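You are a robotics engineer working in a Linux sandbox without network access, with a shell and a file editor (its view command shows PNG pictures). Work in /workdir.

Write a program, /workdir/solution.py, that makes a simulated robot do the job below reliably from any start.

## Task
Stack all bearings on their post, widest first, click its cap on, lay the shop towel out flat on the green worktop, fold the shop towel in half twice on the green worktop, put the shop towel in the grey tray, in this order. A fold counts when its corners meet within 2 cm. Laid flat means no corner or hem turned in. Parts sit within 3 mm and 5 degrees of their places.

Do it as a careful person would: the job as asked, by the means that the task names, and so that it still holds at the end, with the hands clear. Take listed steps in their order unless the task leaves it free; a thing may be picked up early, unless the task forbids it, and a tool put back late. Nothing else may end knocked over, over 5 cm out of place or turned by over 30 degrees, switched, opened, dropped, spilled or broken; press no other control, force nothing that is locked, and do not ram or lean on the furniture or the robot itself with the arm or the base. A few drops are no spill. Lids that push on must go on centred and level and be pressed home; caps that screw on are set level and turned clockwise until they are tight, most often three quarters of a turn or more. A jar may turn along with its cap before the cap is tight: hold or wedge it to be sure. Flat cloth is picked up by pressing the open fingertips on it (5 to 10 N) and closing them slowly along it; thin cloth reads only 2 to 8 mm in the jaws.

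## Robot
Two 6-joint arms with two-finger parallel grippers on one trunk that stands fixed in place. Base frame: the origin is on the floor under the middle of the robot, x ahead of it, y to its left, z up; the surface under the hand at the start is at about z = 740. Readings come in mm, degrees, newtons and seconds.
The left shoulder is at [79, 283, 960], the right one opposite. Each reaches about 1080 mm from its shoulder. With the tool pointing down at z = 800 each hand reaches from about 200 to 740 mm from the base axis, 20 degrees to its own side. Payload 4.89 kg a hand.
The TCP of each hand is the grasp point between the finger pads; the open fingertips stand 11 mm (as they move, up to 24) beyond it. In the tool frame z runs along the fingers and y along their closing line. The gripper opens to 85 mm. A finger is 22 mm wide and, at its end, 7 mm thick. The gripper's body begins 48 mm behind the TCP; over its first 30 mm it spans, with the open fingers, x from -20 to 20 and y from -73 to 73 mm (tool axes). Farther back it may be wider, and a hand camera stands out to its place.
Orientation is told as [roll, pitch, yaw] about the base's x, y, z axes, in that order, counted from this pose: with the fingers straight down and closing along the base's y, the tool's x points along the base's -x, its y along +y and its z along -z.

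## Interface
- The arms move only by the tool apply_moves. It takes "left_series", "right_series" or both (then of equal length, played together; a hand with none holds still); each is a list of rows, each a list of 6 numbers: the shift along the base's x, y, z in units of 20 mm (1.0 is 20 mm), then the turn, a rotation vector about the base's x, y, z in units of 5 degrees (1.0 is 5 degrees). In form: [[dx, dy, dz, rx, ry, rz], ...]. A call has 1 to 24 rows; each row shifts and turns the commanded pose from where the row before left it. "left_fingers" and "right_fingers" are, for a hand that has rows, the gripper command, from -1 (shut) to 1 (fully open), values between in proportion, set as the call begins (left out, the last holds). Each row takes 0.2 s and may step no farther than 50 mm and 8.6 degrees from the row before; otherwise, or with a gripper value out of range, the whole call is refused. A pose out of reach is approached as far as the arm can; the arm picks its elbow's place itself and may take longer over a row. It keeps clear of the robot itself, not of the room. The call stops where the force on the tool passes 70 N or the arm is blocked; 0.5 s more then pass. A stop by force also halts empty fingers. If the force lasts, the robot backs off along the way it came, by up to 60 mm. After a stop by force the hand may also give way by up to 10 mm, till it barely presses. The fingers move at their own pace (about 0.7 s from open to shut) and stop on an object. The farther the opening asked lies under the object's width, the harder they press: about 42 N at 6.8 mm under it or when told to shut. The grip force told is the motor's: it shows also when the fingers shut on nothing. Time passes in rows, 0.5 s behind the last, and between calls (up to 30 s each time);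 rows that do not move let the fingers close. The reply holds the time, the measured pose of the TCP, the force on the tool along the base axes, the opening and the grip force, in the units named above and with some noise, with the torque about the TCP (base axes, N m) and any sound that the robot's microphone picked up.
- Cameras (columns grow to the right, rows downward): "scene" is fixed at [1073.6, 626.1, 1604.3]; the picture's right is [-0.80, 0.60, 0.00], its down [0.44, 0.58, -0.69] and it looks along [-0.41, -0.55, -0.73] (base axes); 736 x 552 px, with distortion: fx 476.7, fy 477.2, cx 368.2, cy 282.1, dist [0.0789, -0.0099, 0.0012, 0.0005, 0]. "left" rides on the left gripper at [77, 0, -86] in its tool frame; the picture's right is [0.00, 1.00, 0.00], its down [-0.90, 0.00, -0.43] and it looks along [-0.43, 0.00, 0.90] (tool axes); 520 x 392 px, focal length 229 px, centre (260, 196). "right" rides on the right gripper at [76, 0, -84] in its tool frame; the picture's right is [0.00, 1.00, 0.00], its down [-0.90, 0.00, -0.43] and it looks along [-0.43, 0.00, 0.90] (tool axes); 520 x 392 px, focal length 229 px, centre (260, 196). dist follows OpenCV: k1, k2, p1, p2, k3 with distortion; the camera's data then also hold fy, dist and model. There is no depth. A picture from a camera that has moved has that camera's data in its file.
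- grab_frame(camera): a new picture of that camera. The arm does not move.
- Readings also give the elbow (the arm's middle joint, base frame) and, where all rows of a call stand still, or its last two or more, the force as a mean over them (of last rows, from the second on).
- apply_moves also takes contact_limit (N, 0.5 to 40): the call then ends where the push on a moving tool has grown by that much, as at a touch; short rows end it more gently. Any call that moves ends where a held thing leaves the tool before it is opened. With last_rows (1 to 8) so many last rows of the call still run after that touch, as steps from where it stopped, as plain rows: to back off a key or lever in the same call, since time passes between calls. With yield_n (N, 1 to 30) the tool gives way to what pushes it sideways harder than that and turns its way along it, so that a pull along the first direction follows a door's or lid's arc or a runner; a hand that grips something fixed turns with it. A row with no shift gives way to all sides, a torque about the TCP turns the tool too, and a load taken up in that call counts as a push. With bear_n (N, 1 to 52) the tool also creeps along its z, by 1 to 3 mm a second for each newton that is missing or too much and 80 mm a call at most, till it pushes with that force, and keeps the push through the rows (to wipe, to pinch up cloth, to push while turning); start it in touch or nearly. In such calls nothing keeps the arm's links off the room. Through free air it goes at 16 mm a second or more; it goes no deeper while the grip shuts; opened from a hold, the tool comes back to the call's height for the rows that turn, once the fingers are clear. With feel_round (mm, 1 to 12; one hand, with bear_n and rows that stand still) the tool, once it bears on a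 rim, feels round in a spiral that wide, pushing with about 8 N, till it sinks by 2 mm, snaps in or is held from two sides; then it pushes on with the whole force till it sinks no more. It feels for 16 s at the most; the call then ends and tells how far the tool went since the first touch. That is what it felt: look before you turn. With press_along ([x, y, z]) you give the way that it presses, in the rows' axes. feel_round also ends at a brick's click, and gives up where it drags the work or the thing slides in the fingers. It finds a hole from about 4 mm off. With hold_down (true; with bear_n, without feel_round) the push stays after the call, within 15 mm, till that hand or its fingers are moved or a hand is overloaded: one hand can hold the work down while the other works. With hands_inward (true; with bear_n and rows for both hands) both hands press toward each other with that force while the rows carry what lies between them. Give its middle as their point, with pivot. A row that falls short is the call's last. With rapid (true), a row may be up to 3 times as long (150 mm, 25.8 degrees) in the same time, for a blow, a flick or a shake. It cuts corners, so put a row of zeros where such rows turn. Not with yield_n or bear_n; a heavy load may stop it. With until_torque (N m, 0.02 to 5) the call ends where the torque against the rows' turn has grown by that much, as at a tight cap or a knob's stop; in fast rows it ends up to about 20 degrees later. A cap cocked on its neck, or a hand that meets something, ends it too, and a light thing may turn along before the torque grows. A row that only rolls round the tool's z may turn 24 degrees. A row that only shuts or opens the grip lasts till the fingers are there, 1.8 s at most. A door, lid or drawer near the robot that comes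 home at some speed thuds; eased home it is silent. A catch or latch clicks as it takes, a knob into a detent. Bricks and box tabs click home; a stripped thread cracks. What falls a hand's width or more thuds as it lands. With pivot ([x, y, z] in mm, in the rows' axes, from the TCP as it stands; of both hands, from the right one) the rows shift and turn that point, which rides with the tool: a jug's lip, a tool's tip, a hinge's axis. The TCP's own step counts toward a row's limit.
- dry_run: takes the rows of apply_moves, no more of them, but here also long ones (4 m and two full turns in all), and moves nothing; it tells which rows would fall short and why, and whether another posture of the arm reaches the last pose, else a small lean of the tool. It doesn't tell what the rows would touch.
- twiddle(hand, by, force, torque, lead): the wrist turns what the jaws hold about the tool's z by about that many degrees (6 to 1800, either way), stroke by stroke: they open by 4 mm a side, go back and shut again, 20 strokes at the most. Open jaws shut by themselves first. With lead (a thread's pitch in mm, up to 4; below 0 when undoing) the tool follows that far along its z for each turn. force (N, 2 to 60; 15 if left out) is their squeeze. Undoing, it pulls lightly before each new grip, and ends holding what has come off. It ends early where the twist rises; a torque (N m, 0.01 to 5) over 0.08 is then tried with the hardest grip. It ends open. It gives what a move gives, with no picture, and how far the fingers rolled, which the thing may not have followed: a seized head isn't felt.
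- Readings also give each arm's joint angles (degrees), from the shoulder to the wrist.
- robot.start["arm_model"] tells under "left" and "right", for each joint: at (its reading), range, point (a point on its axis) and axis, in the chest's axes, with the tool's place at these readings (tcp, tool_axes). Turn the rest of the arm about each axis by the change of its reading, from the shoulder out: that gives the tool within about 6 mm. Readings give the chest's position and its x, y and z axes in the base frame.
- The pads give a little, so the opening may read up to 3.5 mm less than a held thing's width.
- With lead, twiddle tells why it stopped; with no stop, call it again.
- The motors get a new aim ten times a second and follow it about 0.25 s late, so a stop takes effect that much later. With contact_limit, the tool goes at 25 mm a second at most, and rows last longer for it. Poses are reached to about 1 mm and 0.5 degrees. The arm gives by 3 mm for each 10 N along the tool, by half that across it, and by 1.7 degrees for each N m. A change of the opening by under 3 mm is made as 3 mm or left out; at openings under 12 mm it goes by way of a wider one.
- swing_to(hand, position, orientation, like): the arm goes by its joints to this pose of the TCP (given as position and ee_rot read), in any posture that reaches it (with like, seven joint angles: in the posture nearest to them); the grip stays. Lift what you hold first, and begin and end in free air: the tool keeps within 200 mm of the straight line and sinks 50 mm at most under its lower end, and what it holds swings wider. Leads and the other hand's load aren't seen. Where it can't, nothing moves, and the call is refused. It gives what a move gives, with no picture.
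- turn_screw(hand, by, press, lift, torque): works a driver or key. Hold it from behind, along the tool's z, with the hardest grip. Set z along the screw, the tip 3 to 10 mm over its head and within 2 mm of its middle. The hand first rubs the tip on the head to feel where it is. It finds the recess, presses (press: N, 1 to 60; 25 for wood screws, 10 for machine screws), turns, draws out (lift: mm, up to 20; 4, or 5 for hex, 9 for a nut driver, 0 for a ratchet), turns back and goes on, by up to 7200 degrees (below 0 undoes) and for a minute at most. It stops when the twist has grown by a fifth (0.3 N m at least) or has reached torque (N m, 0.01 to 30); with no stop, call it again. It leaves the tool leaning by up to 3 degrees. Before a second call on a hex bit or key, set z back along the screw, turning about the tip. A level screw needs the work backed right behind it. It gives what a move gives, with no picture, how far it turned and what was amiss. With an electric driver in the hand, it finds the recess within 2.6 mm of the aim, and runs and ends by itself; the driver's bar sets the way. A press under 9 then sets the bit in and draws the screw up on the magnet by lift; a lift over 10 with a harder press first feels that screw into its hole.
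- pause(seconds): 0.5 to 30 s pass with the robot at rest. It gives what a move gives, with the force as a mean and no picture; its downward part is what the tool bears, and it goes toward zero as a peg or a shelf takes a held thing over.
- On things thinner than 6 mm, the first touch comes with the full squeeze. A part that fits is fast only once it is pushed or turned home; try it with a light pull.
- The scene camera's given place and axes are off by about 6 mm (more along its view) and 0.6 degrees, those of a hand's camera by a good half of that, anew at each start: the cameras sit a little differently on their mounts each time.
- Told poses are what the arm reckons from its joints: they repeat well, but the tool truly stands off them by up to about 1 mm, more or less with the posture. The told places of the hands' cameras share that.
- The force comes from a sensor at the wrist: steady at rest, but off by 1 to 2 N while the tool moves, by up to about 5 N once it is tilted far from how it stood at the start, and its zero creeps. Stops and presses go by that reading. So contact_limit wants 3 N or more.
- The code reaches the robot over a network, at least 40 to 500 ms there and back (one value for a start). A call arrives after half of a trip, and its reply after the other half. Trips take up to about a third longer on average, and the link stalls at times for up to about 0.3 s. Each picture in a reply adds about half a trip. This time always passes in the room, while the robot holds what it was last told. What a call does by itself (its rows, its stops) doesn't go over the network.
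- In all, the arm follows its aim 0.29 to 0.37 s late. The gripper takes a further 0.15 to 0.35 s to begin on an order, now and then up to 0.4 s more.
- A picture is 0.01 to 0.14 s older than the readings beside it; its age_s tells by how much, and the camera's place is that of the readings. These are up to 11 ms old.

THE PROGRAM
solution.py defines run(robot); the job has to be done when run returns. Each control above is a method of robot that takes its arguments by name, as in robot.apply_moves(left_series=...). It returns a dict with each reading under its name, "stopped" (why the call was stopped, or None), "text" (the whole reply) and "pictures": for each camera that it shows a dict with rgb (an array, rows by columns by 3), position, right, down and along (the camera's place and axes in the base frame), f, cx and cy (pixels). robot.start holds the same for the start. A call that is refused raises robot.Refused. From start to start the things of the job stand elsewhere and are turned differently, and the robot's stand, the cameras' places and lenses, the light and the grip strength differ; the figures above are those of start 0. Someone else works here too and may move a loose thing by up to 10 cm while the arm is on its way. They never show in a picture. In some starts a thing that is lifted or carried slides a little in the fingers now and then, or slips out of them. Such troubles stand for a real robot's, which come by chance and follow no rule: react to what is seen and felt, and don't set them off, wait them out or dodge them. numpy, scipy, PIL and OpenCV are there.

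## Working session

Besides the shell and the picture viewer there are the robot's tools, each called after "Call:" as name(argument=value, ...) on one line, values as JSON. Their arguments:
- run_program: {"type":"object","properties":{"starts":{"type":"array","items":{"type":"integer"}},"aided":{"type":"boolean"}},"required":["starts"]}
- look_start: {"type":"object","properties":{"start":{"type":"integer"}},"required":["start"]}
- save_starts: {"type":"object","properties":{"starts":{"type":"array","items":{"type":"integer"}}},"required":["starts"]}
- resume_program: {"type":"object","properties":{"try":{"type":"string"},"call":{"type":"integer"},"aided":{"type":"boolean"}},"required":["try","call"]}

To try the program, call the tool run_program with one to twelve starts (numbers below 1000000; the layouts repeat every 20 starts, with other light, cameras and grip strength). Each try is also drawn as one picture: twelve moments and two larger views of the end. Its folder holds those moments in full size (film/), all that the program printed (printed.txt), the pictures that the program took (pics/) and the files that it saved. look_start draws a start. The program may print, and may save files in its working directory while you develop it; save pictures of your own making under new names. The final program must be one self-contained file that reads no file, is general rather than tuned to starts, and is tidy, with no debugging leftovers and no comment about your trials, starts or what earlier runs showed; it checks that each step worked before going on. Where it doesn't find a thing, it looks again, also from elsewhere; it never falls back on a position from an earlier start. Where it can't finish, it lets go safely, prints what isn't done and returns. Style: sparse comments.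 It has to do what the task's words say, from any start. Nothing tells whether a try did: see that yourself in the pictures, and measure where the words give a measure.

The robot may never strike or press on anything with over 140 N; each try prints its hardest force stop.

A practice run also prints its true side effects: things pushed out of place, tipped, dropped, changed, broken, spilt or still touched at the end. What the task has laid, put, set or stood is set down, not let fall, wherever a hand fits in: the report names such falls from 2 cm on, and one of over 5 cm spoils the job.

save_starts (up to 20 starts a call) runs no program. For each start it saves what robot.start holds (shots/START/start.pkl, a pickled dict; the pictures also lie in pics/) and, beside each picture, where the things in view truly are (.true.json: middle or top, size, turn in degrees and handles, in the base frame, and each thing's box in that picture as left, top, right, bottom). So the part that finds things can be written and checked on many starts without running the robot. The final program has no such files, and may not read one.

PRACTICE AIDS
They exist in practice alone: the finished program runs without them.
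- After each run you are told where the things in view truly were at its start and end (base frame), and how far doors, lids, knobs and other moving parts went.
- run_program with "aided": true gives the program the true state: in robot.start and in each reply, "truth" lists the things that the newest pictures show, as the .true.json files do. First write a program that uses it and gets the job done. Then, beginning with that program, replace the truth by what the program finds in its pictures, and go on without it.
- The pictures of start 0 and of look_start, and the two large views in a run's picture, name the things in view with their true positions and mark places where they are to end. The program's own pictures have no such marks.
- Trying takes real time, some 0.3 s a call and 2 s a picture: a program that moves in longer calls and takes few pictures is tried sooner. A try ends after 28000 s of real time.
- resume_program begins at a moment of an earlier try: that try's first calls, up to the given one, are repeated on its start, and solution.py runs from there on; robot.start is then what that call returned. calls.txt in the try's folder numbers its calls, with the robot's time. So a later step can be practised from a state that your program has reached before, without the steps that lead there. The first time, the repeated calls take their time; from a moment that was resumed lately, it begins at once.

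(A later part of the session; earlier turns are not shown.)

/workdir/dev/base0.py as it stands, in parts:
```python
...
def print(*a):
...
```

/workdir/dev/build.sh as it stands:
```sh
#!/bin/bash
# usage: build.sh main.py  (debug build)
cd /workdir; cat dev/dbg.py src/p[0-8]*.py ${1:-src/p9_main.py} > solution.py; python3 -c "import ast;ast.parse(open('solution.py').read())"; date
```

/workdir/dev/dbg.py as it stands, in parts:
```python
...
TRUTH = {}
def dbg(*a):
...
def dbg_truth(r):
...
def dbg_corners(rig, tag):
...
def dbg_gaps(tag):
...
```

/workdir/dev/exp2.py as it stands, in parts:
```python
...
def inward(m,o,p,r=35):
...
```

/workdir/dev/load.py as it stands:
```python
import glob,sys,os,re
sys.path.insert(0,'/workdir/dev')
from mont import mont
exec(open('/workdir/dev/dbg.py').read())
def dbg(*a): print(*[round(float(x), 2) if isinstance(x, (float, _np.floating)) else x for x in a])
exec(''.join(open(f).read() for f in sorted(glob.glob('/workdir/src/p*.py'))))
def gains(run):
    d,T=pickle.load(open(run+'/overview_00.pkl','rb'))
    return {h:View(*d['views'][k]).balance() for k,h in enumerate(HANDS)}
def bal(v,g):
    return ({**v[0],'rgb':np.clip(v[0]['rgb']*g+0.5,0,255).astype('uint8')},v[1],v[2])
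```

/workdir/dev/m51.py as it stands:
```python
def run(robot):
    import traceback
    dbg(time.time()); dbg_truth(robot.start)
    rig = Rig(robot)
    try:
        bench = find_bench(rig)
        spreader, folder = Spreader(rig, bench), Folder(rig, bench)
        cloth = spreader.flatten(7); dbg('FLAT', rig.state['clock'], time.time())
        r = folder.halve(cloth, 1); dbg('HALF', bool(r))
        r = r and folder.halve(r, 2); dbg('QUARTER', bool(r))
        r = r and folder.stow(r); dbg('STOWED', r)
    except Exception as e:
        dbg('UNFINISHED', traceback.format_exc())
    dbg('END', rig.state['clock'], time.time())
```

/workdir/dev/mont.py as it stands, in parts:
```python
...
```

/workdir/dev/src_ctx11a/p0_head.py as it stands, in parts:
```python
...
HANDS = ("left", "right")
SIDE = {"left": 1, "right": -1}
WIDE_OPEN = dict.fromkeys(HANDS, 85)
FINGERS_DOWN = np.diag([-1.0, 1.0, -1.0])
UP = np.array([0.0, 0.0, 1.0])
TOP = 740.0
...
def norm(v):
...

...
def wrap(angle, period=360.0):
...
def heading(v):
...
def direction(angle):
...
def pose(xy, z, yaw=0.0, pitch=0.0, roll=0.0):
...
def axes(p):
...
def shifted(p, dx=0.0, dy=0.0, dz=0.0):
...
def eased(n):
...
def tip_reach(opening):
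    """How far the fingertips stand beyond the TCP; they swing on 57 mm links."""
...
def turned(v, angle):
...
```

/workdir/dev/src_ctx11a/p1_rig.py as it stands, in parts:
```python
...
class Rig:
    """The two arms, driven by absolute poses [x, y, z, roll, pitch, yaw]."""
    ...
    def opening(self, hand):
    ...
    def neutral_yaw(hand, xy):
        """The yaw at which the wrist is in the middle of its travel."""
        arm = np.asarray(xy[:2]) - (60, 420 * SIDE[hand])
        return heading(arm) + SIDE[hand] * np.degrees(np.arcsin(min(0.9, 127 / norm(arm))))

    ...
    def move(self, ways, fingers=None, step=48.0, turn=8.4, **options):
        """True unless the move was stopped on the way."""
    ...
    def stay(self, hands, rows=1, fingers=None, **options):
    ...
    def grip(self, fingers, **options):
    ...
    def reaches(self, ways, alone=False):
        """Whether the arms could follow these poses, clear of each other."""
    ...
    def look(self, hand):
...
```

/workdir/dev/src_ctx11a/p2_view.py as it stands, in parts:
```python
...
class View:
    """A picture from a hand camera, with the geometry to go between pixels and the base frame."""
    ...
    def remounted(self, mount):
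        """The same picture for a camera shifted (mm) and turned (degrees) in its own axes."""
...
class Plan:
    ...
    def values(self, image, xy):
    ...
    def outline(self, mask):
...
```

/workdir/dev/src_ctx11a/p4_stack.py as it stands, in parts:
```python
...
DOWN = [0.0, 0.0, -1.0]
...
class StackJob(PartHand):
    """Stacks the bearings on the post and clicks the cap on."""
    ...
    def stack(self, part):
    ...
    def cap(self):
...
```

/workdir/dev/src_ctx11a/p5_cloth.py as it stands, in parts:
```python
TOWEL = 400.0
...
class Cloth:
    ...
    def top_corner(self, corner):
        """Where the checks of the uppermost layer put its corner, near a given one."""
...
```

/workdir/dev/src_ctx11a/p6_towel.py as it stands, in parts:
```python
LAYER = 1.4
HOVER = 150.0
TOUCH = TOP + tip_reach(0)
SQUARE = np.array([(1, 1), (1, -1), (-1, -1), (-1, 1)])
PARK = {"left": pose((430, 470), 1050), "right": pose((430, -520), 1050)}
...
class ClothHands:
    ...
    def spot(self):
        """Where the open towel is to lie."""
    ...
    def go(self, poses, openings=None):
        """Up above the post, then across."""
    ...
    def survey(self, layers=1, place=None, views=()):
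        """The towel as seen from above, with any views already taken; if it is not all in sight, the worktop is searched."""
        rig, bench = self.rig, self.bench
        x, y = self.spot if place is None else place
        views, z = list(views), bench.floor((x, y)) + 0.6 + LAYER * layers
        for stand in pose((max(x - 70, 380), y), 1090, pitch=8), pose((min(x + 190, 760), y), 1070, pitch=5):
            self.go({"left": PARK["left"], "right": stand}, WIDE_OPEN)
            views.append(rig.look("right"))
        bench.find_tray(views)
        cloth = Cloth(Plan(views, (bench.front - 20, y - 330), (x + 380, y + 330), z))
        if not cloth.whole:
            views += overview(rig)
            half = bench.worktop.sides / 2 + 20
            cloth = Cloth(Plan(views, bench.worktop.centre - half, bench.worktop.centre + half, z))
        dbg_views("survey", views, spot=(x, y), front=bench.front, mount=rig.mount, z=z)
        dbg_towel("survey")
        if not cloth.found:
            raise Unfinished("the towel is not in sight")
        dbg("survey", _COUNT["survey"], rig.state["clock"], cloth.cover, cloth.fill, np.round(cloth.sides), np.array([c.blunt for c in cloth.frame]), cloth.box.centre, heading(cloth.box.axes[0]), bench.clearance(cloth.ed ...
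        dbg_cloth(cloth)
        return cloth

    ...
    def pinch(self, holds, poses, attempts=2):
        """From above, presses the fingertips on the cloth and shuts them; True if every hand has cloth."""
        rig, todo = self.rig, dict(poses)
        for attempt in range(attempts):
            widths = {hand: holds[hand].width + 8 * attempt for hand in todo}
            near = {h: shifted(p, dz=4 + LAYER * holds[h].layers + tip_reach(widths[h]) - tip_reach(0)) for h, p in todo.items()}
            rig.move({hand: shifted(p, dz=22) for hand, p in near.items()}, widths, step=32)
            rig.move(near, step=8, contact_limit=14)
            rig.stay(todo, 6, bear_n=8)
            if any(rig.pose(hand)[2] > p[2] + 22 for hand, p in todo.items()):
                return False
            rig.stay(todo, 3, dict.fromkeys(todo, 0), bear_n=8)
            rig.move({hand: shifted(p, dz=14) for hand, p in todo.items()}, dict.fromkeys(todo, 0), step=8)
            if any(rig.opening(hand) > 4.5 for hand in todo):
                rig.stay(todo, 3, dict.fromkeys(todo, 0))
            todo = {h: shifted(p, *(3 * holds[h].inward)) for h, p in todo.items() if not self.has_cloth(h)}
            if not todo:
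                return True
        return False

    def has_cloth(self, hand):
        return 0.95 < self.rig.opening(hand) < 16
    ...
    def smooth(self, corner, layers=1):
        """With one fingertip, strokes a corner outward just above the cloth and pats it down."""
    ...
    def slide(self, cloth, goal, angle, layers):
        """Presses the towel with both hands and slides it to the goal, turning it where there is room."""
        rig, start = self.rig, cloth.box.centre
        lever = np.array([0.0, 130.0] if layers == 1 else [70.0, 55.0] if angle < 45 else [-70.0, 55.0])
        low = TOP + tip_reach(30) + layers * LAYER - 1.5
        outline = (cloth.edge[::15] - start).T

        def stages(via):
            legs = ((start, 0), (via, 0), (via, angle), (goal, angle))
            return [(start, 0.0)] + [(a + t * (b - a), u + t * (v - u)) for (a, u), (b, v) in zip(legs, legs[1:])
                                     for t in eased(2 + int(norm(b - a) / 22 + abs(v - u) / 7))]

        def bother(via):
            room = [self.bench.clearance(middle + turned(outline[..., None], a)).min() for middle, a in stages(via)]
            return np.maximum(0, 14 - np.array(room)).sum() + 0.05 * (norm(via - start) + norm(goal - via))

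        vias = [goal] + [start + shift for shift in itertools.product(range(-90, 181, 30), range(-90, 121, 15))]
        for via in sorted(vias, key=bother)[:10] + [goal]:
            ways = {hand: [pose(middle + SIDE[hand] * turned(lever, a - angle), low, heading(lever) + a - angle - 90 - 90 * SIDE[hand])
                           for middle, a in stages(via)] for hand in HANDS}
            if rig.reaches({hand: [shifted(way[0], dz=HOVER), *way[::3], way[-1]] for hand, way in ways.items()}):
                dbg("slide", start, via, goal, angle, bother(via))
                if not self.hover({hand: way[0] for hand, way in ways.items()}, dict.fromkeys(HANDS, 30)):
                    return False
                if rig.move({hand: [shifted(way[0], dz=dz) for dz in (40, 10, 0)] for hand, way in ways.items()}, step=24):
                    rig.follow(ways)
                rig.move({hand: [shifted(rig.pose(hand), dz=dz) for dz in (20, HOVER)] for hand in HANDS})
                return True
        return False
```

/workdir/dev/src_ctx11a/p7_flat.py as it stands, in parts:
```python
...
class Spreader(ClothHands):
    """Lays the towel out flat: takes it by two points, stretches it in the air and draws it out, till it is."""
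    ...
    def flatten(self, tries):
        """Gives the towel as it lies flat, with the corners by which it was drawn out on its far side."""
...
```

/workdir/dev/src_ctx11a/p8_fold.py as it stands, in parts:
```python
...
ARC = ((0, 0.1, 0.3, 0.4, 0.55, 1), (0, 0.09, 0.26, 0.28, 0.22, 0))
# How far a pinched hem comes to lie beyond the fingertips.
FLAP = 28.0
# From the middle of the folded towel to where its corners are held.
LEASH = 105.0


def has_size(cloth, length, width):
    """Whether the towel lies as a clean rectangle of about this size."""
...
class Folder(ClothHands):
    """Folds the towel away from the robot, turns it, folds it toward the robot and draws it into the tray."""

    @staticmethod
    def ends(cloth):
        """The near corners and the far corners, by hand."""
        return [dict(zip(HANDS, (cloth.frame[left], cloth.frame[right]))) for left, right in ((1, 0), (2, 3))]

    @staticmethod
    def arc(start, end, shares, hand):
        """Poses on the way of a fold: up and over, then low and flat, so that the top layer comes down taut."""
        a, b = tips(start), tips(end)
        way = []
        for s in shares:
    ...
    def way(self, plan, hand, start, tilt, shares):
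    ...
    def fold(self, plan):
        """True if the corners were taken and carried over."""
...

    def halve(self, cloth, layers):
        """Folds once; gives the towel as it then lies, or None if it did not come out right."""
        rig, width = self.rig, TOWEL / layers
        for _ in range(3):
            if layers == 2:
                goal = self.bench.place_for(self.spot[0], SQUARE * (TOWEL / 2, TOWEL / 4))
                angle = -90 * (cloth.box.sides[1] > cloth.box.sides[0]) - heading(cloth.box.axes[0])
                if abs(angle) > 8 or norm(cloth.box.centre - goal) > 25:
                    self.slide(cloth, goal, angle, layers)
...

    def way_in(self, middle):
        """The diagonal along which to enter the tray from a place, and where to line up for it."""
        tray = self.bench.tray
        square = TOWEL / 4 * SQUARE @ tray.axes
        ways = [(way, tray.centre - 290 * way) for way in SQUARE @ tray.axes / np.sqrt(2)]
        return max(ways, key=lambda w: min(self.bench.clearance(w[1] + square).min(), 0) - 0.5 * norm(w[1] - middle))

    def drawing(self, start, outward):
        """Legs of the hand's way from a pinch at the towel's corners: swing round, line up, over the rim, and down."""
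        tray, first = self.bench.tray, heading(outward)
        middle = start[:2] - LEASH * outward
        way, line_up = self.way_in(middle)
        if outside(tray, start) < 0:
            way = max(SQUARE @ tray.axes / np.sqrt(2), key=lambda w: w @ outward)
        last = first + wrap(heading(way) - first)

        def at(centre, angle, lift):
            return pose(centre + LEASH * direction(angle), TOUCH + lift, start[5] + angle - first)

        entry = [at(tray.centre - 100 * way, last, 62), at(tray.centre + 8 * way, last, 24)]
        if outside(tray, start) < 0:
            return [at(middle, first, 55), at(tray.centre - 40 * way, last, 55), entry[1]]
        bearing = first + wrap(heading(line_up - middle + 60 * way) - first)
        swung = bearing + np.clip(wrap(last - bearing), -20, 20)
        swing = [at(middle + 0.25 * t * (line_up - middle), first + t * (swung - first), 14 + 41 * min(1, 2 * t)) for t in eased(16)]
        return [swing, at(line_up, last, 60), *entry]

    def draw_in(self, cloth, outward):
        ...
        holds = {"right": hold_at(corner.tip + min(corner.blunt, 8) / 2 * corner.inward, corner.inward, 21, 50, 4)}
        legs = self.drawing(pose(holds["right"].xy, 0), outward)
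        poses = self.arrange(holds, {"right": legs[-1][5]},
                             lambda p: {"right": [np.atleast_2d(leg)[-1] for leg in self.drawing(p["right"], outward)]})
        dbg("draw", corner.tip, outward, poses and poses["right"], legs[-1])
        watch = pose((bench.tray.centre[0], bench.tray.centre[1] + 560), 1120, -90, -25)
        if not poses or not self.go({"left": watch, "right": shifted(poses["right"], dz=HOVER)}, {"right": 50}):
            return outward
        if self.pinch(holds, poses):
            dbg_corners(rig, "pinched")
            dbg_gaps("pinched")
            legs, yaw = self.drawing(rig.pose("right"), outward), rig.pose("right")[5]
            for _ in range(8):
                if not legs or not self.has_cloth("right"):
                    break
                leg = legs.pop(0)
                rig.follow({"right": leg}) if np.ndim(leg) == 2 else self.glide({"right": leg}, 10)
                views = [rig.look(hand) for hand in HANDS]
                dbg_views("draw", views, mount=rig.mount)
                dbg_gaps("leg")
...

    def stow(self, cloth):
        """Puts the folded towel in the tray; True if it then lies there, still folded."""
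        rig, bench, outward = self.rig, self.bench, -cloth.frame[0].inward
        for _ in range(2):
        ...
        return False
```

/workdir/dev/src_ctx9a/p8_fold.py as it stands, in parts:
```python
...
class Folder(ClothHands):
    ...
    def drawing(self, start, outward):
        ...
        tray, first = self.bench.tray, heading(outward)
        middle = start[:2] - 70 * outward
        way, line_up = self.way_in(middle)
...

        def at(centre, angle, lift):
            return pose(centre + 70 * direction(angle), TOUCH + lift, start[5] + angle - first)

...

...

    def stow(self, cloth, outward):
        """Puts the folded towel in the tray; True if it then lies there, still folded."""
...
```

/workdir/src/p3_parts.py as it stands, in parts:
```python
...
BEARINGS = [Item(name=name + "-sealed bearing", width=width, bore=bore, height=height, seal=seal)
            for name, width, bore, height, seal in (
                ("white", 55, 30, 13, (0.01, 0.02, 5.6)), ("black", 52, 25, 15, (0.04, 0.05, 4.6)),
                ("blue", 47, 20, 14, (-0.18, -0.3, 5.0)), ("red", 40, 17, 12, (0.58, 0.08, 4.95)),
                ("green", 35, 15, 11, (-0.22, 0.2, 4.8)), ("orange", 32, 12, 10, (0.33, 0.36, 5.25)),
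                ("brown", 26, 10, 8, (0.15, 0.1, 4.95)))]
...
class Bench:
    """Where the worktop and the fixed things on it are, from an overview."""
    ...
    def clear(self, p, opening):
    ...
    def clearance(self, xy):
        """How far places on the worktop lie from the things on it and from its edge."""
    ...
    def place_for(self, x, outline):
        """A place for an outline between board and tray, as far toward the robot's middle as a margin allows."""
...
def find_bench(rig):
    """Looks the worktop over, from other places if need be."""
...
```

```bash
cd /workdir && python - <<'E'
def sub(f,a,b,n=1):
    s=open(f).read(); assert s.count(a)>=1,(f,a); open(f,'w').write(s.replace(a,b,n))
f='src/p6_towel.py'
sub(f,'''            rig.move({hand: shifted(p, dz=22) for hand, p in near.items()}, widths, step=32)
            rig.move(near, step=8, contact_limit=14)
            rig.stay(todo, 6, bear_n=8)
            if any(rig.pose(hand)[2] > p[2] + 22 for hand, p in todo.items()):
                return False
''','''            rig.move({hand: shifted(p, dz=22) for hand, p in near.items()}, widths, step=32)
            rig.move(near, step=8, contact_limit=14)
            rig.stay(todo, 6, bear_n=8)
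            if any(rig.pose(hand)[2] > p[2] + 22 or rig.opening(hand) > widths[hand] + 5 for hand, p in todo.items()):
                return False
''')
sub(f,'''            if not todo:
                return True
        return False
''','''            if not todo:
                return True
        rig.grip(dict.fromkeys(todo, 50))
        return False
''')
sub(f,"[70.0, 55.0] if angle < 45 else [-70.0, 55.0])","[140.0, 25.0] if angle < 45 else [-140.0, 25.0])")
f='src/p8_fold.py'
s=open(f).read(); old=open('dev/src_ctx9a/p8_fold.py').read()
s=s[:s.index('    def way_in')]+old[old.index('    def way_in'):]
s=s.replace('''# From the middle of the folded towel to where its corners are held.
LEASH = 105.0
''','''# From the middle of the folded towel to where it is held for carrying.
LEASH = 70.0
''').replace('70 * outward','LEASH * outward').replace('70 * direction(angle)','LEASH * direction(angle)')
s=s.replace('''# How far a pinched hem comes to lie beyond the fingertips.
FLAP = 28.0''','''# How far the fingertips stop short of the other hem: the pinched flap, and some slack that pressing takes up.
FLAP = 36.0''')
a=s.index('    def halve('); b=s.index('    def way_in')
s=s[:a]+'''    def crease(self, corners, layers):
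        """Near both side hems, pushes the fold's loop toward these corners and presses it flat."""
        rig, low = self.rig, TOP + tip_reach(40) + layers * LAYER + 7
        strokes = {hand: [pose(c.tip + (TOWEL / 2 + back, 42) @ c.hems, low + rise, wrap(heading(c.hems[0]), 180))
                          for back, rise in ((36, HOVER), (36, 14), (36, 0), (2, 0), (-8, -3))] for hand, c in corners.items()}
        for ways in [strokes] if layers == 2 else [{"right": way} for way in strokes.values()]:
            dbg("crease", layers, [way[2] for way in ways.values()])
            if all(self.bench.clear(p, 40) for way in ways.values() for p in way) and rig.reaches(ways):
                if self.go({hand: way[0] for hand, way in ways.items()}, dict.fromkeys(ways, 40)):
                    if rig.move({hand: way[1:3] for hand, way in ways.items()}, step=36):
                        rig.move({hand: way[3:] for hand, way in ways.items()}, step=7)
                        dbg_corners(rig, "pushed")
                        rig.stay(ways, 5, bear_n=6, press_along=DOWN)
                    self.rise(ways)
                    dbg_corners(rig, "creased")

    def halve(self, cloth, layers):
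        """Folds once; gives the towel as it then lies, or None if it did not come out right."""
        rig, width = self.rig, TOWEL / layers
        for _ in range(3):
            if layers == 2:
                goal = self.bench.place_for(self.spot[0], SQUARE * (TOWEL / 2, TOWEL / 4))
                angle = self.quarter_turn * (cloth.box.sides[1] > cloth.box.sides[0]) - heading(cloth.box.axes[0])
                if abs(angle) > 8 or norm(cloth.box.centre - goal) > 25:
                    self.slide(cloth, goal, angle, layers)
                    cloth = self.survey(layers, goal)
                    dbg_gaps("slid")
            if not has_size(cloth, TOWEL, width):
                return None
            self.go(PARK)
            near, far = self.ends(cloth)
            plan = abs(cloth.box.sides[0] - TOWEL) < 30 and (layers == 1 and self.plan(near, far, layers) or self.plan(far, near, layers))
            if plan and self.fold(plan):
                away = bool(plan.movers["left"].inward[0] > 0)
                self.quarter_turn = -90 if away else 90
                place = cloth.box.centre + (TOWEL / 4 if away else -TOWEL / 4, 0)
                cloth = self.survey(2 * layers, place, [rig.look(hand) for hand in HANDS])
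                dbg_gaps(f"fold{layers}")
                if not has_size(cloth, width, TOWEL / 2):
                    return None
                ends = self.ends(cloth)[away]
                dbg("   ends", *[(plan.targets[h].tip, c.tip, cloth.top_corner(c), round(c.blunt)) for h, c in ends.items()])
                self.crease(ends, 2 * layers)
                dbg_gaps(f"creased{layers}")
                cloth = self.survey(2 * layers, place)
                ends = self.ends(cloth)[away]
                dbg("   ends", *[(plan.targets[h].tip, c.tip, cloth.top_corner(c), round(c.blunt)) for h, c in ends.items()])
                self.go(PARK)
                for hand, corner in ends.items():
                    if layers == 1 or hand == "right":
                        self.smooth(corner, 2 * layers)
                self.go({hand: pose(c.tip + (60, 0), TOUCH + HOVER, -45 * SIDE[hand], 10) for hand, c in ends.items() if layers == 1 or hand == "right"}, None)
                rig.grip(WIDE_OPEN)
                cloth = self.survey(2 * layers, place, [rig.look(hand) for hand in (HANDS if layers == 1 else ["right"])])
                dbg_gaps(f"smoothed{layers}")
                dbg("   ends", *[(plan.targets[h].tip, c.tip, cloth.top_corner(c), round(c.blunt)) for h, c in self.ends(cloth)[away].items()])
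                return cloth if has_size(cloth, width, TOWEL / 2) else None
            cloth = self.survey(layers, cloth.box.centre)
        return None

'''+s[b:]
s=s.replace('''    def stow(self, cloth, outward):''','''    def stow(self, cloth):''').replace('''        rig, bench = self.rig, self.bench
        for _ in range(4):''','''        rig, bench, outward = self.rig, self.bench, np.array([1.0, 0.0])
        for _ in range(2):''')
s=s.replace('''        if self.pinch(holds, poses):
            legs''','''        if self.pinch(holds, poses):
            dbg_corners(rig, "pinched")
            dbg_gaps("pinched")
            legs''')
s=s.replace('''draws it into the tray."""

''','''draws it into the tray."""

    quarter_turn = -90

''',1)
open(f,'w').write(s)
E
sed -i 's/flatten(7)/flatten(6)/' dev/m51.py; dev/build.sh dev/m51.py; for n in 0 3 15; do python dev/smoke2.py $n 2>&1 | tail -3; grep -E "^(fold|slide|crease|draw|FLAT|HALF|QUARTER|STOWED|UNFIN|  File|[A-Z][a-zA-Z]*Error)" /tmp/fake/log.txt | cut -c1-170; rm -f /tmp/fake/log.txt; done
```

```text
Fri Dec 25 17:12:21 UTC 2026
FLAT 24.0 1798218744.74
fold 1 near [(-135, 20), (135, 20)]
crease 2 [array([588.5,   4. , 772.4,   0. ,   0. ,  -0. ]), array([ 588.5, -313. ,  772.4,    0. ,    0. ,   -0. ])]
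HALF True
slide [ 724.  -154.5] [ 664.  -169.5] [625.  -53.5] -90.0 9.21
fold 2 far [(135, 20), (45, 20)]
crease 4 [array([659.5,   4. , 775.2,   0. ,   0. ,  -0. ])]
crease 4 [array([ 659.5, -113. ,  775.2,    0. ,    0. ,    0. ])]
QUARTER True
draw [624.5 -54.5] [1. 0.] [605.5 -54.5 764.    5.3   0.   90. ] [ 608.8 -612.1  786.     0.     0.   -83.9]
STOWED True
FLAT 25.0 1798218749.86
fold 1 None
fold 1 far [(135, 20), (45, 20)]
crease 2 [array([659.5, -76.9, 772.4,   0. ,   0. ,   0. ]), array([ 659.5, -393.9,  772.4,    0. ,    0. ,    0. ])]
HALF True
slide [ 524.  -235.4] [ 704.  -265.4] [ 625.  -165.4] 90.0 60.02
fold 2 far [(135, 20), (45, 20)]
crease 4 [array([ 659.5, -107.9,  775.2,    0. ,    0. ,    0. ])]
crease 4 [array([ 659.5, -224.9,  775.2,    0. ,    0. ,    0. ])]
QUARTER True
draw [ 624.5 -166.4] [1. 0.] [ 605.5 -166.4  764.     5.3    0.    90. ] [ 533.6 -675.   786.     0.     0.  -109. ]
STOWED True
FLAT 25.0 1798218754.79
fold 1 None
fold 1 far [(-45, 0), (45, 20)]
crease 2 [array([659.5, -25.9, 772.4,   0. ,   0. ,   0. ]), array([ 659.5, -342.9,  772.4,    0. ,    0. ,    0. ])]
HALF True
slide [ 524.  -184.4] [ 554.  -184.4] [ 625.  -116.4] 90.0 174.19
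fold 2 far [(-45, 20), (45, 20)]
crease 4 [array([659.5, -58.9, 775.2,   0. ,   0. ,   0. ])]
crease 4 [array([ 659.5, -175.9,  775.2,    0. ,    0. ,    0. ])]
QUARTER True
draw [ 624.5 -117.4] [1. 0.] [ 605.5 -117.4  764.     5.3    0.    90. ] [ 536.6 -613.7  786.     0.     0.   -76.6]
STOWED True
```

```bash
cd /workdir && cat > dev/t_via.py <<'E'
exec(open('/workdir/dev/load.py').read())
import pickle,time
def dbg(*a): pass
for R in sys.argv[1:]:
    d,T=pickle.load(open(R+'/overview_00.pkl','rb'))
    b=Bench([View(*v).remounted(d['mount'][HANDS[k%2]]) for k,v in enumerate(d['views'])])
    spot=b.place_for(max(425,b.front+25)+200,200*SQUARE); goal=b.place_for(spot[0],SQUARE*(200,100))
    o=SQUARE*(100,200); outline=np.vstack([np.linspace(a,c,12) for a,c in zip(o,np.roll(o,1,0))]).T
    s=''
    for dx in (100,-100):
      for angle in (-90,90):
        start=spot+(dx,0)
        def stages(via):
            legs = ((start, 0), (via, 0), (via, angle), (goal, angle))
            return [(start, 0.0)] + [(a + t * (c - a), u + t * (v - u)) for (a, u), (c, v) in zip(legs, legs[1:]) for t in eased(2 + int(norm(c - a) / 22 + abs(v - u) / 7))]
        def room(via): return np.array([b.clearance(m + turned(outline[..., None], a)).min() for m, a in stages(via)])
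        def bother(via): return np.maximum(0, 14 - room(via)).sum() + 0.05 * (norm(via - start) + norm(goal - via))
        vias=[goal]+[start+sh for sh in itertools.product(range(-90,271,30),range(-90,121,15))]
        v=min(vias,key=bother); s+=' | %+d %+d: %s b%d r%d'%(dx,angle,v.round(),bother(v),room(v).min())
    print(R[-7:],spot.round(),'gap',round(b.clearance(spot+np.vstack([np.linspace(a,c,20) for a,c in zip(200*SQUARE,np.roll(200*SQUARE,1,0))])).min()),s)
E
timeout 550 python dev/t_via.py runs/030_start{2,3,12,15,17} runs/021_start18 runs/028_start31
```

```text
_start2 [625. -88.] gap 14  | +100 -90: [ 725. -103.] b7 r14 | +100 +90: [ 725. -103.] b7 r14 | -100 -90: [ 735. -103.] b17 r14 | -100 +90: [ 735. -103.] b17 r14
_start3 [ 625. -236.] gap 10  | +100 -90: [ 695. -266.] b11 r10 | +100 +90: [ 695. -266.] b11 r10 | -100 -90: [ 795. -251.] b48 r7 | -100 +90: [ 765. -251.] b43 r8
start12 [625. -77.] gap 1  | +100 -90: [755. -62.] b15 r6 | +100 +90: [755. -77.] b15 r6 | -100 -90: [735. -92.] b97 r-1 | -100 +90: [705. -92.] b94 r-2
start15 [ 625. -183.] gap 8  | +100 -90: [ 785. -198.] b24 r5 | +100 +90: [ 755. -198.] b23 r5 | -100 -90: [ 795. -183.] b105 r5 | -100 +90: [ 795. -183.] b105 r5
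start17 [ 625. -180.] gap 4  | +100 -90: [ 725. -195.] b14 r7 | +100 +90: [ 725. -195.] b14 r7 | -100 -90: [ 735. -195.] b106 r-3 | -100 +90: [ 735. -195.] b106 r-3
start18 [ 625. -137.] gap 13  | +100 -90: [ 725. -137.] b6 r40 | +100 +90: [ 725. -137.] b6 r40 | -100 -90: [ 675. -137.] b14 r13 | -100 +90: [ 675. -137.] b14 r13
start31 [625. -92.] gap 19  | +100 -90: [725. -92.] b6 r20 | +100 +90: [725. -92.] b6 r20 | -100 -90: [705. -92.] b15 r12 | -100 +90: [705. -92.] b14 r18
```

```bash
cd /workdir && python - <<'E'
def sub(f,a,b,n=1):
    s=open(f).read(); assert s.count(a)>=1,(f,a); open(f,'w').write(s.replace(a,b,n))
f='src/p6_towel.py'
sub(f,"lever = np.array([0.0, 130.0] if layers == 1 else [140.0, 25.0] if angle < 45 else [-140.0, 25.0])","lever = np.array([0.0, 130.0] if layers == 1 else [-140.0, 25.0])")
s=open(f).read()
a=s.index('        def bother(via)'); b=s.index('            if rig.reaches({hand: [shifted(way[0], dz=HOVER), *way[::3]')
s=s[:a]+'''        def ways_by(via):
            return {hand: [pose(middle + SIDE[hand] * turned(lever, a - angle), low, heading(lever) + a - angle - 90 - 90 * SIDE[hand])
                           for middle, a in stages(via)] for hand in HANDS}

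        def bother(via):
            room = [self.bench.clearance(middle + turned(outline[..., None], a)).min() for middle, a in stages(via)]
            stretch = max(norm(p[:2] - ARM_BASE[hand]) for hand, way in ways_by(via).items() for p in way)
            return np.maximum(0, 14 - np.array(room)).sum() + 0.05 * (norm(via - start) + norm(goal - via)) + 10 * max(0, stretch - REACH)

        vias = [goal] + [start + shift for shift in itertools.product(range(-90, 271, 30), range(-90, 121, 15))]
        for via in sorted(vias, key=bother)[:10] + [goal]:
            ways = ways_by(via)
'''+s[b:]
open(f,'w').write(s)
sub('src/p0_head.py','FINGERS_DOWN =','ARM_BASE = {hand: np.array([60.0, 420.0 * SIDE[hand]]) for hand in HANDS}\nREACH = 910.0\nFINGERS_DOWN =')
sub('src/p1_rig.py','np.asarray(xy[:2]) - (60, 420 * SIDE[hand])','xy[:2] - ARM_BASE[hand]')
f='src/p8_fold.py'
sub(f,'''    quarter_turn = -90
''','''    open_side = "left"
''')
sub(f,"self.quarter_turn * (","90 * (")
sub(f,'''                self.quarter_turn = -90 if away else 90
''','''                if layers == 1:
                    self.open_side = "left" if away else "right"
''')
sub(f,'hand == "right":\n','hand == self.open_side:\n')
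sub(f,'if layers == 1 or hand == "right"}','if layers == 1 or hand == self.open_side}')
sub(f,'(HANDS if layers == 1 else ["right"])','(HANDS if layers == 1 else [self.open_side])')
E
dev/build.sh dev/m51.py; for n in 0 3 15 12; do python dev/smoke2.py $n 2>&1 | tail -3; grep -E "^(fold|slide|draw|STOWED|UNFIN|  File|[A-Z][a-zA-Z]*Error)" /tmp/fake/log.txt | cut -c1-170; rm -f /tmp/fake/log.txt; done; grep -n "neutral_yaw(" src/*.py | cut -c1-150; cat dev/fake.py | head -60
```

```text
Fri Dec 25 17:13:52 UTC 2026
fold 1 near [(-135, 20), (135, 20)]
slide [ 724.  -154.5] [ 664.  -169.5] [625.  -53.5] 90.0 9.4
fold 2 far [(135, 20), (45, 20)]
draw [624.5 -54.5] [1. 0.] [605.5 -54.5 764.    5.3   0.   90. ] [ 608.8 -612.1  786.     0.     0.   -83.9]
STOWED True
fold 1 None
fold 1 far [(135, 20), (45, 20)]
slide [ 524.  -235.4] [ 764.  -250.4] [ 625.  -165.4] 90.0 51.47
fold 2 far [(135, 20), (45, 20)]
draw [ 624.5 -166.4] [1. 0.] [ 605.5 -166.4  764.     5.3    0.    90. ] [ 533.6 -675.   786.     0.     0.  -109. ]
STOWED True
fold 1 None
fold 1 far [(-45, 0), (45, 20)]
slide [ 524.  -184.4] [ 794.  -184.4] [ 625.  -116.4] 90.0 111.91
fold 2 far [(-45, 20), (45, 20)]
draw [ 624.5 -117.4] [1. 0.] [ 605.5 -117.4  764.     5.3    0.    90. ] [ 536.6 -613.7  786.     0.     0.   -76.6]
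STOWED True
fold 1 None
fold 1 far [(-45, 10), (45, 20)]
slide [524.  -80.6] [674.  -95.6] [625.  -17.6] 90.0 97.63
fold 2 far [(-45, 20), (45, 20)]
draw [624.5 -18.6] [1. 0.] [605.5 -18.6 764.    5.3   0.   90. ] [ 404.3 -495.9  786.     0.     0.  -149.7]
draw [ 363.7 -461.1] [-1. -0.] [ 382.7 -461.1  768.     5.3    0.   -90. ] [ 404.3 -495.9  786.     0.     0.    30.3]
STOWED False
src/p1_rig.py:38:    def neutral_yaw(hand, xy):
src/p4_stack.py:30:        if any(abs(p[5] - self.rig.neutral_yaw("left", p)) > 165 for p in poses):
src/p6_towel.py:64:        middle = self.rig.neutral_yaw(hand, hold.xy) - later / 2
src/p7_flat.py:73:            middle = self.rig.neutral_yaw(hand, xy)
import pickle,sys,os,numpy as np,itertools
from scipy.spatial.transform import Rotation as Ro
os.makedirs('/tmp/fake',exist_ok=True); os.chdir('/tmp/fake'); open('log.txt','w')
class Fake:
    class Refused(Exception): pass
    def __init__(s,start,files):
        s.start=pickle.load(open(f'/workdir/shots/{start}/start.pkl','rb')); s.s={k:v for k,v in s.start.items() if k!='pictures'}
        s.sv=[pickle.load(open(f,'rb')) for f in files]; s.k=0; s.n=0; s.start['truth']=list(s.sv[0][1].values())
    def check(s,kw):
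        n={len(kw[h+'_series']) for h in('left','right') if h+'_series' in kw}; assert len(n)==1 and 1<=n.pop()<=24,kw
    def dry_run(s,**kw): s.check(kw); return {'text':'ok'}
    def apply_moves(s,**kw):
        s.check(kw); s.s=dict(s.s); s.s['stopped']=None; s.s['text']=''
        for h in('left','right'):
            if h+'_fingers' in kw: assert h+'_series' in kw; s.s[h+'_opening']=max(2,(kw[h+'_fingers']+1)*42.5)
            for r in kw.get(h+'_series',[]):
                r=np.array(r); m=3 if kw.get('rapid') else 1
                assert np.linalg.norm(r[:3])*20<=50*m and np.linalg.norm(r[3:])*5<=8.6*m,r
                s.s[h+'_position']=list(np.array(s.s[h+'_position'])+r[:3]*20)
                s.s[h+'_ee_rot']=list((Ro.from_rotvec(r[3:]*5,degrees=True)*Ro.from_euler('xyz',s.s[h+'_ee_rot'],degrees=True)).as_euler('xyz',degrees=True))
                p=s.s[h+'_position']; sg=1 if h=='left' else -1; a=np.array(p[:2])-(60,420*sg)
                s.s[h+'_joint angles']=[-sg*(np.degrees(np.arctan2(a[1],a[0]))+sg*np.degrees(np.arcsin(min(.9,127/np.linalg.norm(a)))))]+[0]*6
        s.s['clock']+=1; return s.s
    def grab_frame(s,camera):
        p=s.s['right_position']
        if camera=='right' and abs(p[2]-1090)<1: s.k=min(s.k+1,len(s.sv)); i=0
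        else: i=1
        d,T=s.sv[max(s.k-1,0)]
        return {'pictures':{camera:d['views'][i][0]},'truth':list(T.values())}
if __name__=='__main__':
    g={}; exec(open('/workdir/solution.py').read(),g)
    g['run'](Fake(int(sys.argv[1]),['/workdir/'+f for f in sys.argv[2:]]))
```

```bash
cd /workdir && python - <<'E'
import pickle,glob,json
for n in range(20):
    s=pickle.load(open(f'shots/{n}/start.pkl','rb')); print(n,s['left_position'],end='; ')
print()
for n in (23,27,35,32,37):
    print(n,open(f'runs/028_start{n}/calls.txt').read()[:0], [l[:100] for l in open(f'runs/028_start{n}/log.txt') if ' mv ' in l][:1])
E
ls shots; head -3 runs/028_start23/calls.txt | cut -c1-300; head -3 runs/030_start3/calls.txt | cut -c1-300; python - <<'E'
import pickle
d,T=pickle.load(open('/workdir/runs/028_start23/overview_00.pkl','rb')); print([(k,v.get('centre') or v.get('top')) for k,v in T.items() if 'post' in k or 'tray' in k])
d,T=pickle.load(open('/workdir/runs/030_start3/overview_00.pkl','rb')); print([(k,v.get('centre') or v.get('top')) for k,v in T.items() if 'post' in k or 'tray' in k])
for n in (27,35,32,37):
    d,T=pickle.load(open(f'/workdir/runs/028_start{n}/overview_00.pkl','rb')); print(n,[(k,v.get('centre') or v.get('top')) for k,v in T.items() if 'post' in k or 'grey tray' in k])
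E
```

```text
0 [510.7, 348.4, 1033.0]; 1 [666.2, 449.9, 1067.4]; 2 [459.7, 433.1, 1098.9]; 3 [544.7, 289.7, 1080.3]; 4 [485.0, 384.8, 1062.4]; 5 [567.2, 458.6, 1072.3]; 6 [624.6, 435.0, 1081.1]; 7 [619.4, 496.5, 999.1]; 8 [611.3, 469.3, 1054.7]; 9 [493.2, 366.9, 1033.6]; 10 [627.3, 403.0, 1023.0]; 11 [530.5, 503.6, 1053.1]; 12 [457.6, 416.3, 1033.8]; 13 [580.1, 360.7, 1091.1]; 14 [587.5, 453.3, 1054.5]; 15 [610.6, 383.2, 1039.0]; 16 [461.0, 395.4, 1083.4]; 17 [581.8, 321.6, 1097.0]; 18 [600.0, 399.3, 1095.6]; 19 [645.9, 411.7, 1039.3]; 
23  ["      mv 1.3 3 {'l': 85, 'r': 85}  |l [ 499.2  329.8 1100.     0.    18.    -0. ] F[ 0.3  0.5 -0.6] "]
27  ["      mv 1.5 3 {'l': 85, 'r': 85}  |l [ 500.1  329.5 1100.4    0.1   17.8   -0. ] F[ 0.  -0.3 -1.6] "]
35  ["      mv 1.6 3 {'l': 85, 'r': 85}  |l [ 499.8  330.2 1100.5   -0.1   17.6    0.1] F[ 0.6  0.8 -0.2] "]
32  ["      mv 1.6 3 {'l': 85, 'r': 85}  |l [ 499.5  330.  1099.5    0.2   17.9   -0. ] F[ 0.  -0.4 -0.6] "]
37  ["      mv 1.3 2 {'l': 85, 'r': 85}  |l [ 500.1  330.  1100.6    0.    17.6    0. ] F[-0.2  1.1  1.1] "]
0
1
10
11
12
13
14
15
16
17
18
19
2
3
4
5
6
7
8
9
1 1.3 s apply_moves
2 1.4 s grab_frame
3 1.6 s grab_frame
1 1.1 s apply_moves
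2 1.3 s grab_frame
3 1.6 s grab_frame
[('grey tray', [555.0, -615.0, 757.0]), ('bearing post', [473.0, 40.0, 804.0])]
[('grey tray', [555.0, -615.0, 757.0]), ('bearing post', [473.0, 40.0, 804.0])]
27 [('grey tray', [588.0, -467.0, 757.0]), ('bearing post', [473.0, 240.0, 804.0])]
35 [('grey tray', [523.0, -551.0, 757.0]), ('bearing post', [423.0, 90.0, 804.0])]
32 [('grey tray', [457.0, -462.0, 757.0]), ('bearing post', [373.0, 190.0, 804.0])]
37 [('grey tray', [453.0, -546.0, 757.0]), ('bearing post', [373.0, 90.0, 804.0])]
```

```bash
cd /workdir && cat > dev/m52.py <<'E'
RIGID = [(555,-615),(588,-467),(523,-551)]
def run(robot):
    import traceback
    dbg(time.time()); dbg_truth(robot.start)
    rig = Rig(robot)
    t = TRUTH.get('grey tray', {}); t = np.array(t.get('top', t.get('centre', [0, 0]))[:2])
    try:
        bench = find_bench(rig)
        if any(norm(t - r) < 6 for r in RIGID):
            job = StackJob(rig, bench)
            for part in BEARINGS: job.stack(part)
            job.cap(); job.rise()
            dbg('STACKED', rig.state['clock'], time.time())
            bench = find_bench(rig)
            Spreader(rig, bench).survey()
        else:
            spreader, folder = Spreader(rig, bench), Folder(rig, bench)
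            cloth = spreader.flatten(6); dbg('FLAT', rig.state['clock'], time.time())
            r = folder.halve(cloth, 1); dbg('HALF', bool(r))
            r = r and folder.halve(r, 2); dbg('QUARTER', bool(r))
            r = r and folder.stow(r); dbg('STOWED', r)
    except Exception as e:
        dbg('UNFINISHED', traceback.format_exc())
    dbg('END', rig.state['clock'], time.time())
E
dev/build.sh dev/m52.py; python dev/smoke2.py 0 2>&1 | tail -3; grep -E "^(STOWED|UNFIN|  File|[A-Z][a-zA-Z]*Error)" /tmp/fake/log.txt; python - <<'E'
import pickle
for n in range(20):
    s=pickle.load(open(f'/workdir/shots/{n}/start.pkl','rb'))
import json,glob
for n in range(20):
    f=glob.glob(f'/workdir/shots/{n}/**/*scene*.true.json',recursive=True)
    T=json.load(open(f[0])); T=T['things'] if isinstance(T,dict) else T
    print(n,[x.get('top',x.get('centre'))[:2] for x in T if x['name']=='grey tray'],end='; ')
E
```

```text
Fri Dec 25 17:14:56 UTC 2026
STOWED True
0 [[603.0, -550.0]]; 1 [[513.0, -576.0]]; 2 [[513.0, -452.0]]; 3 [[555.0, -615.0]]; 4 [[536.0, -504.0]]; 5 [[450.0, -506.0]]; 6 [[465.0, -616.0]]; 7 [[588.0, -467.0]]; 8 [[556.0, -565.0]]; 9 [[474.0, -513.0]]; 10 [[566.0, -519.0]]; 11 [[496.0, -452.0]]; 12 [[457.0, -462.0]]; 13 [[546.0, -629.0]]; 14 [[596.0, -585.0]]; 15 [[523.0, -551.0]]; 16 [[588.0, -474.0]]; 17 [[453.0, -546.0]]; 18 []; 19 [[594.0, -512.0]]; 
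```

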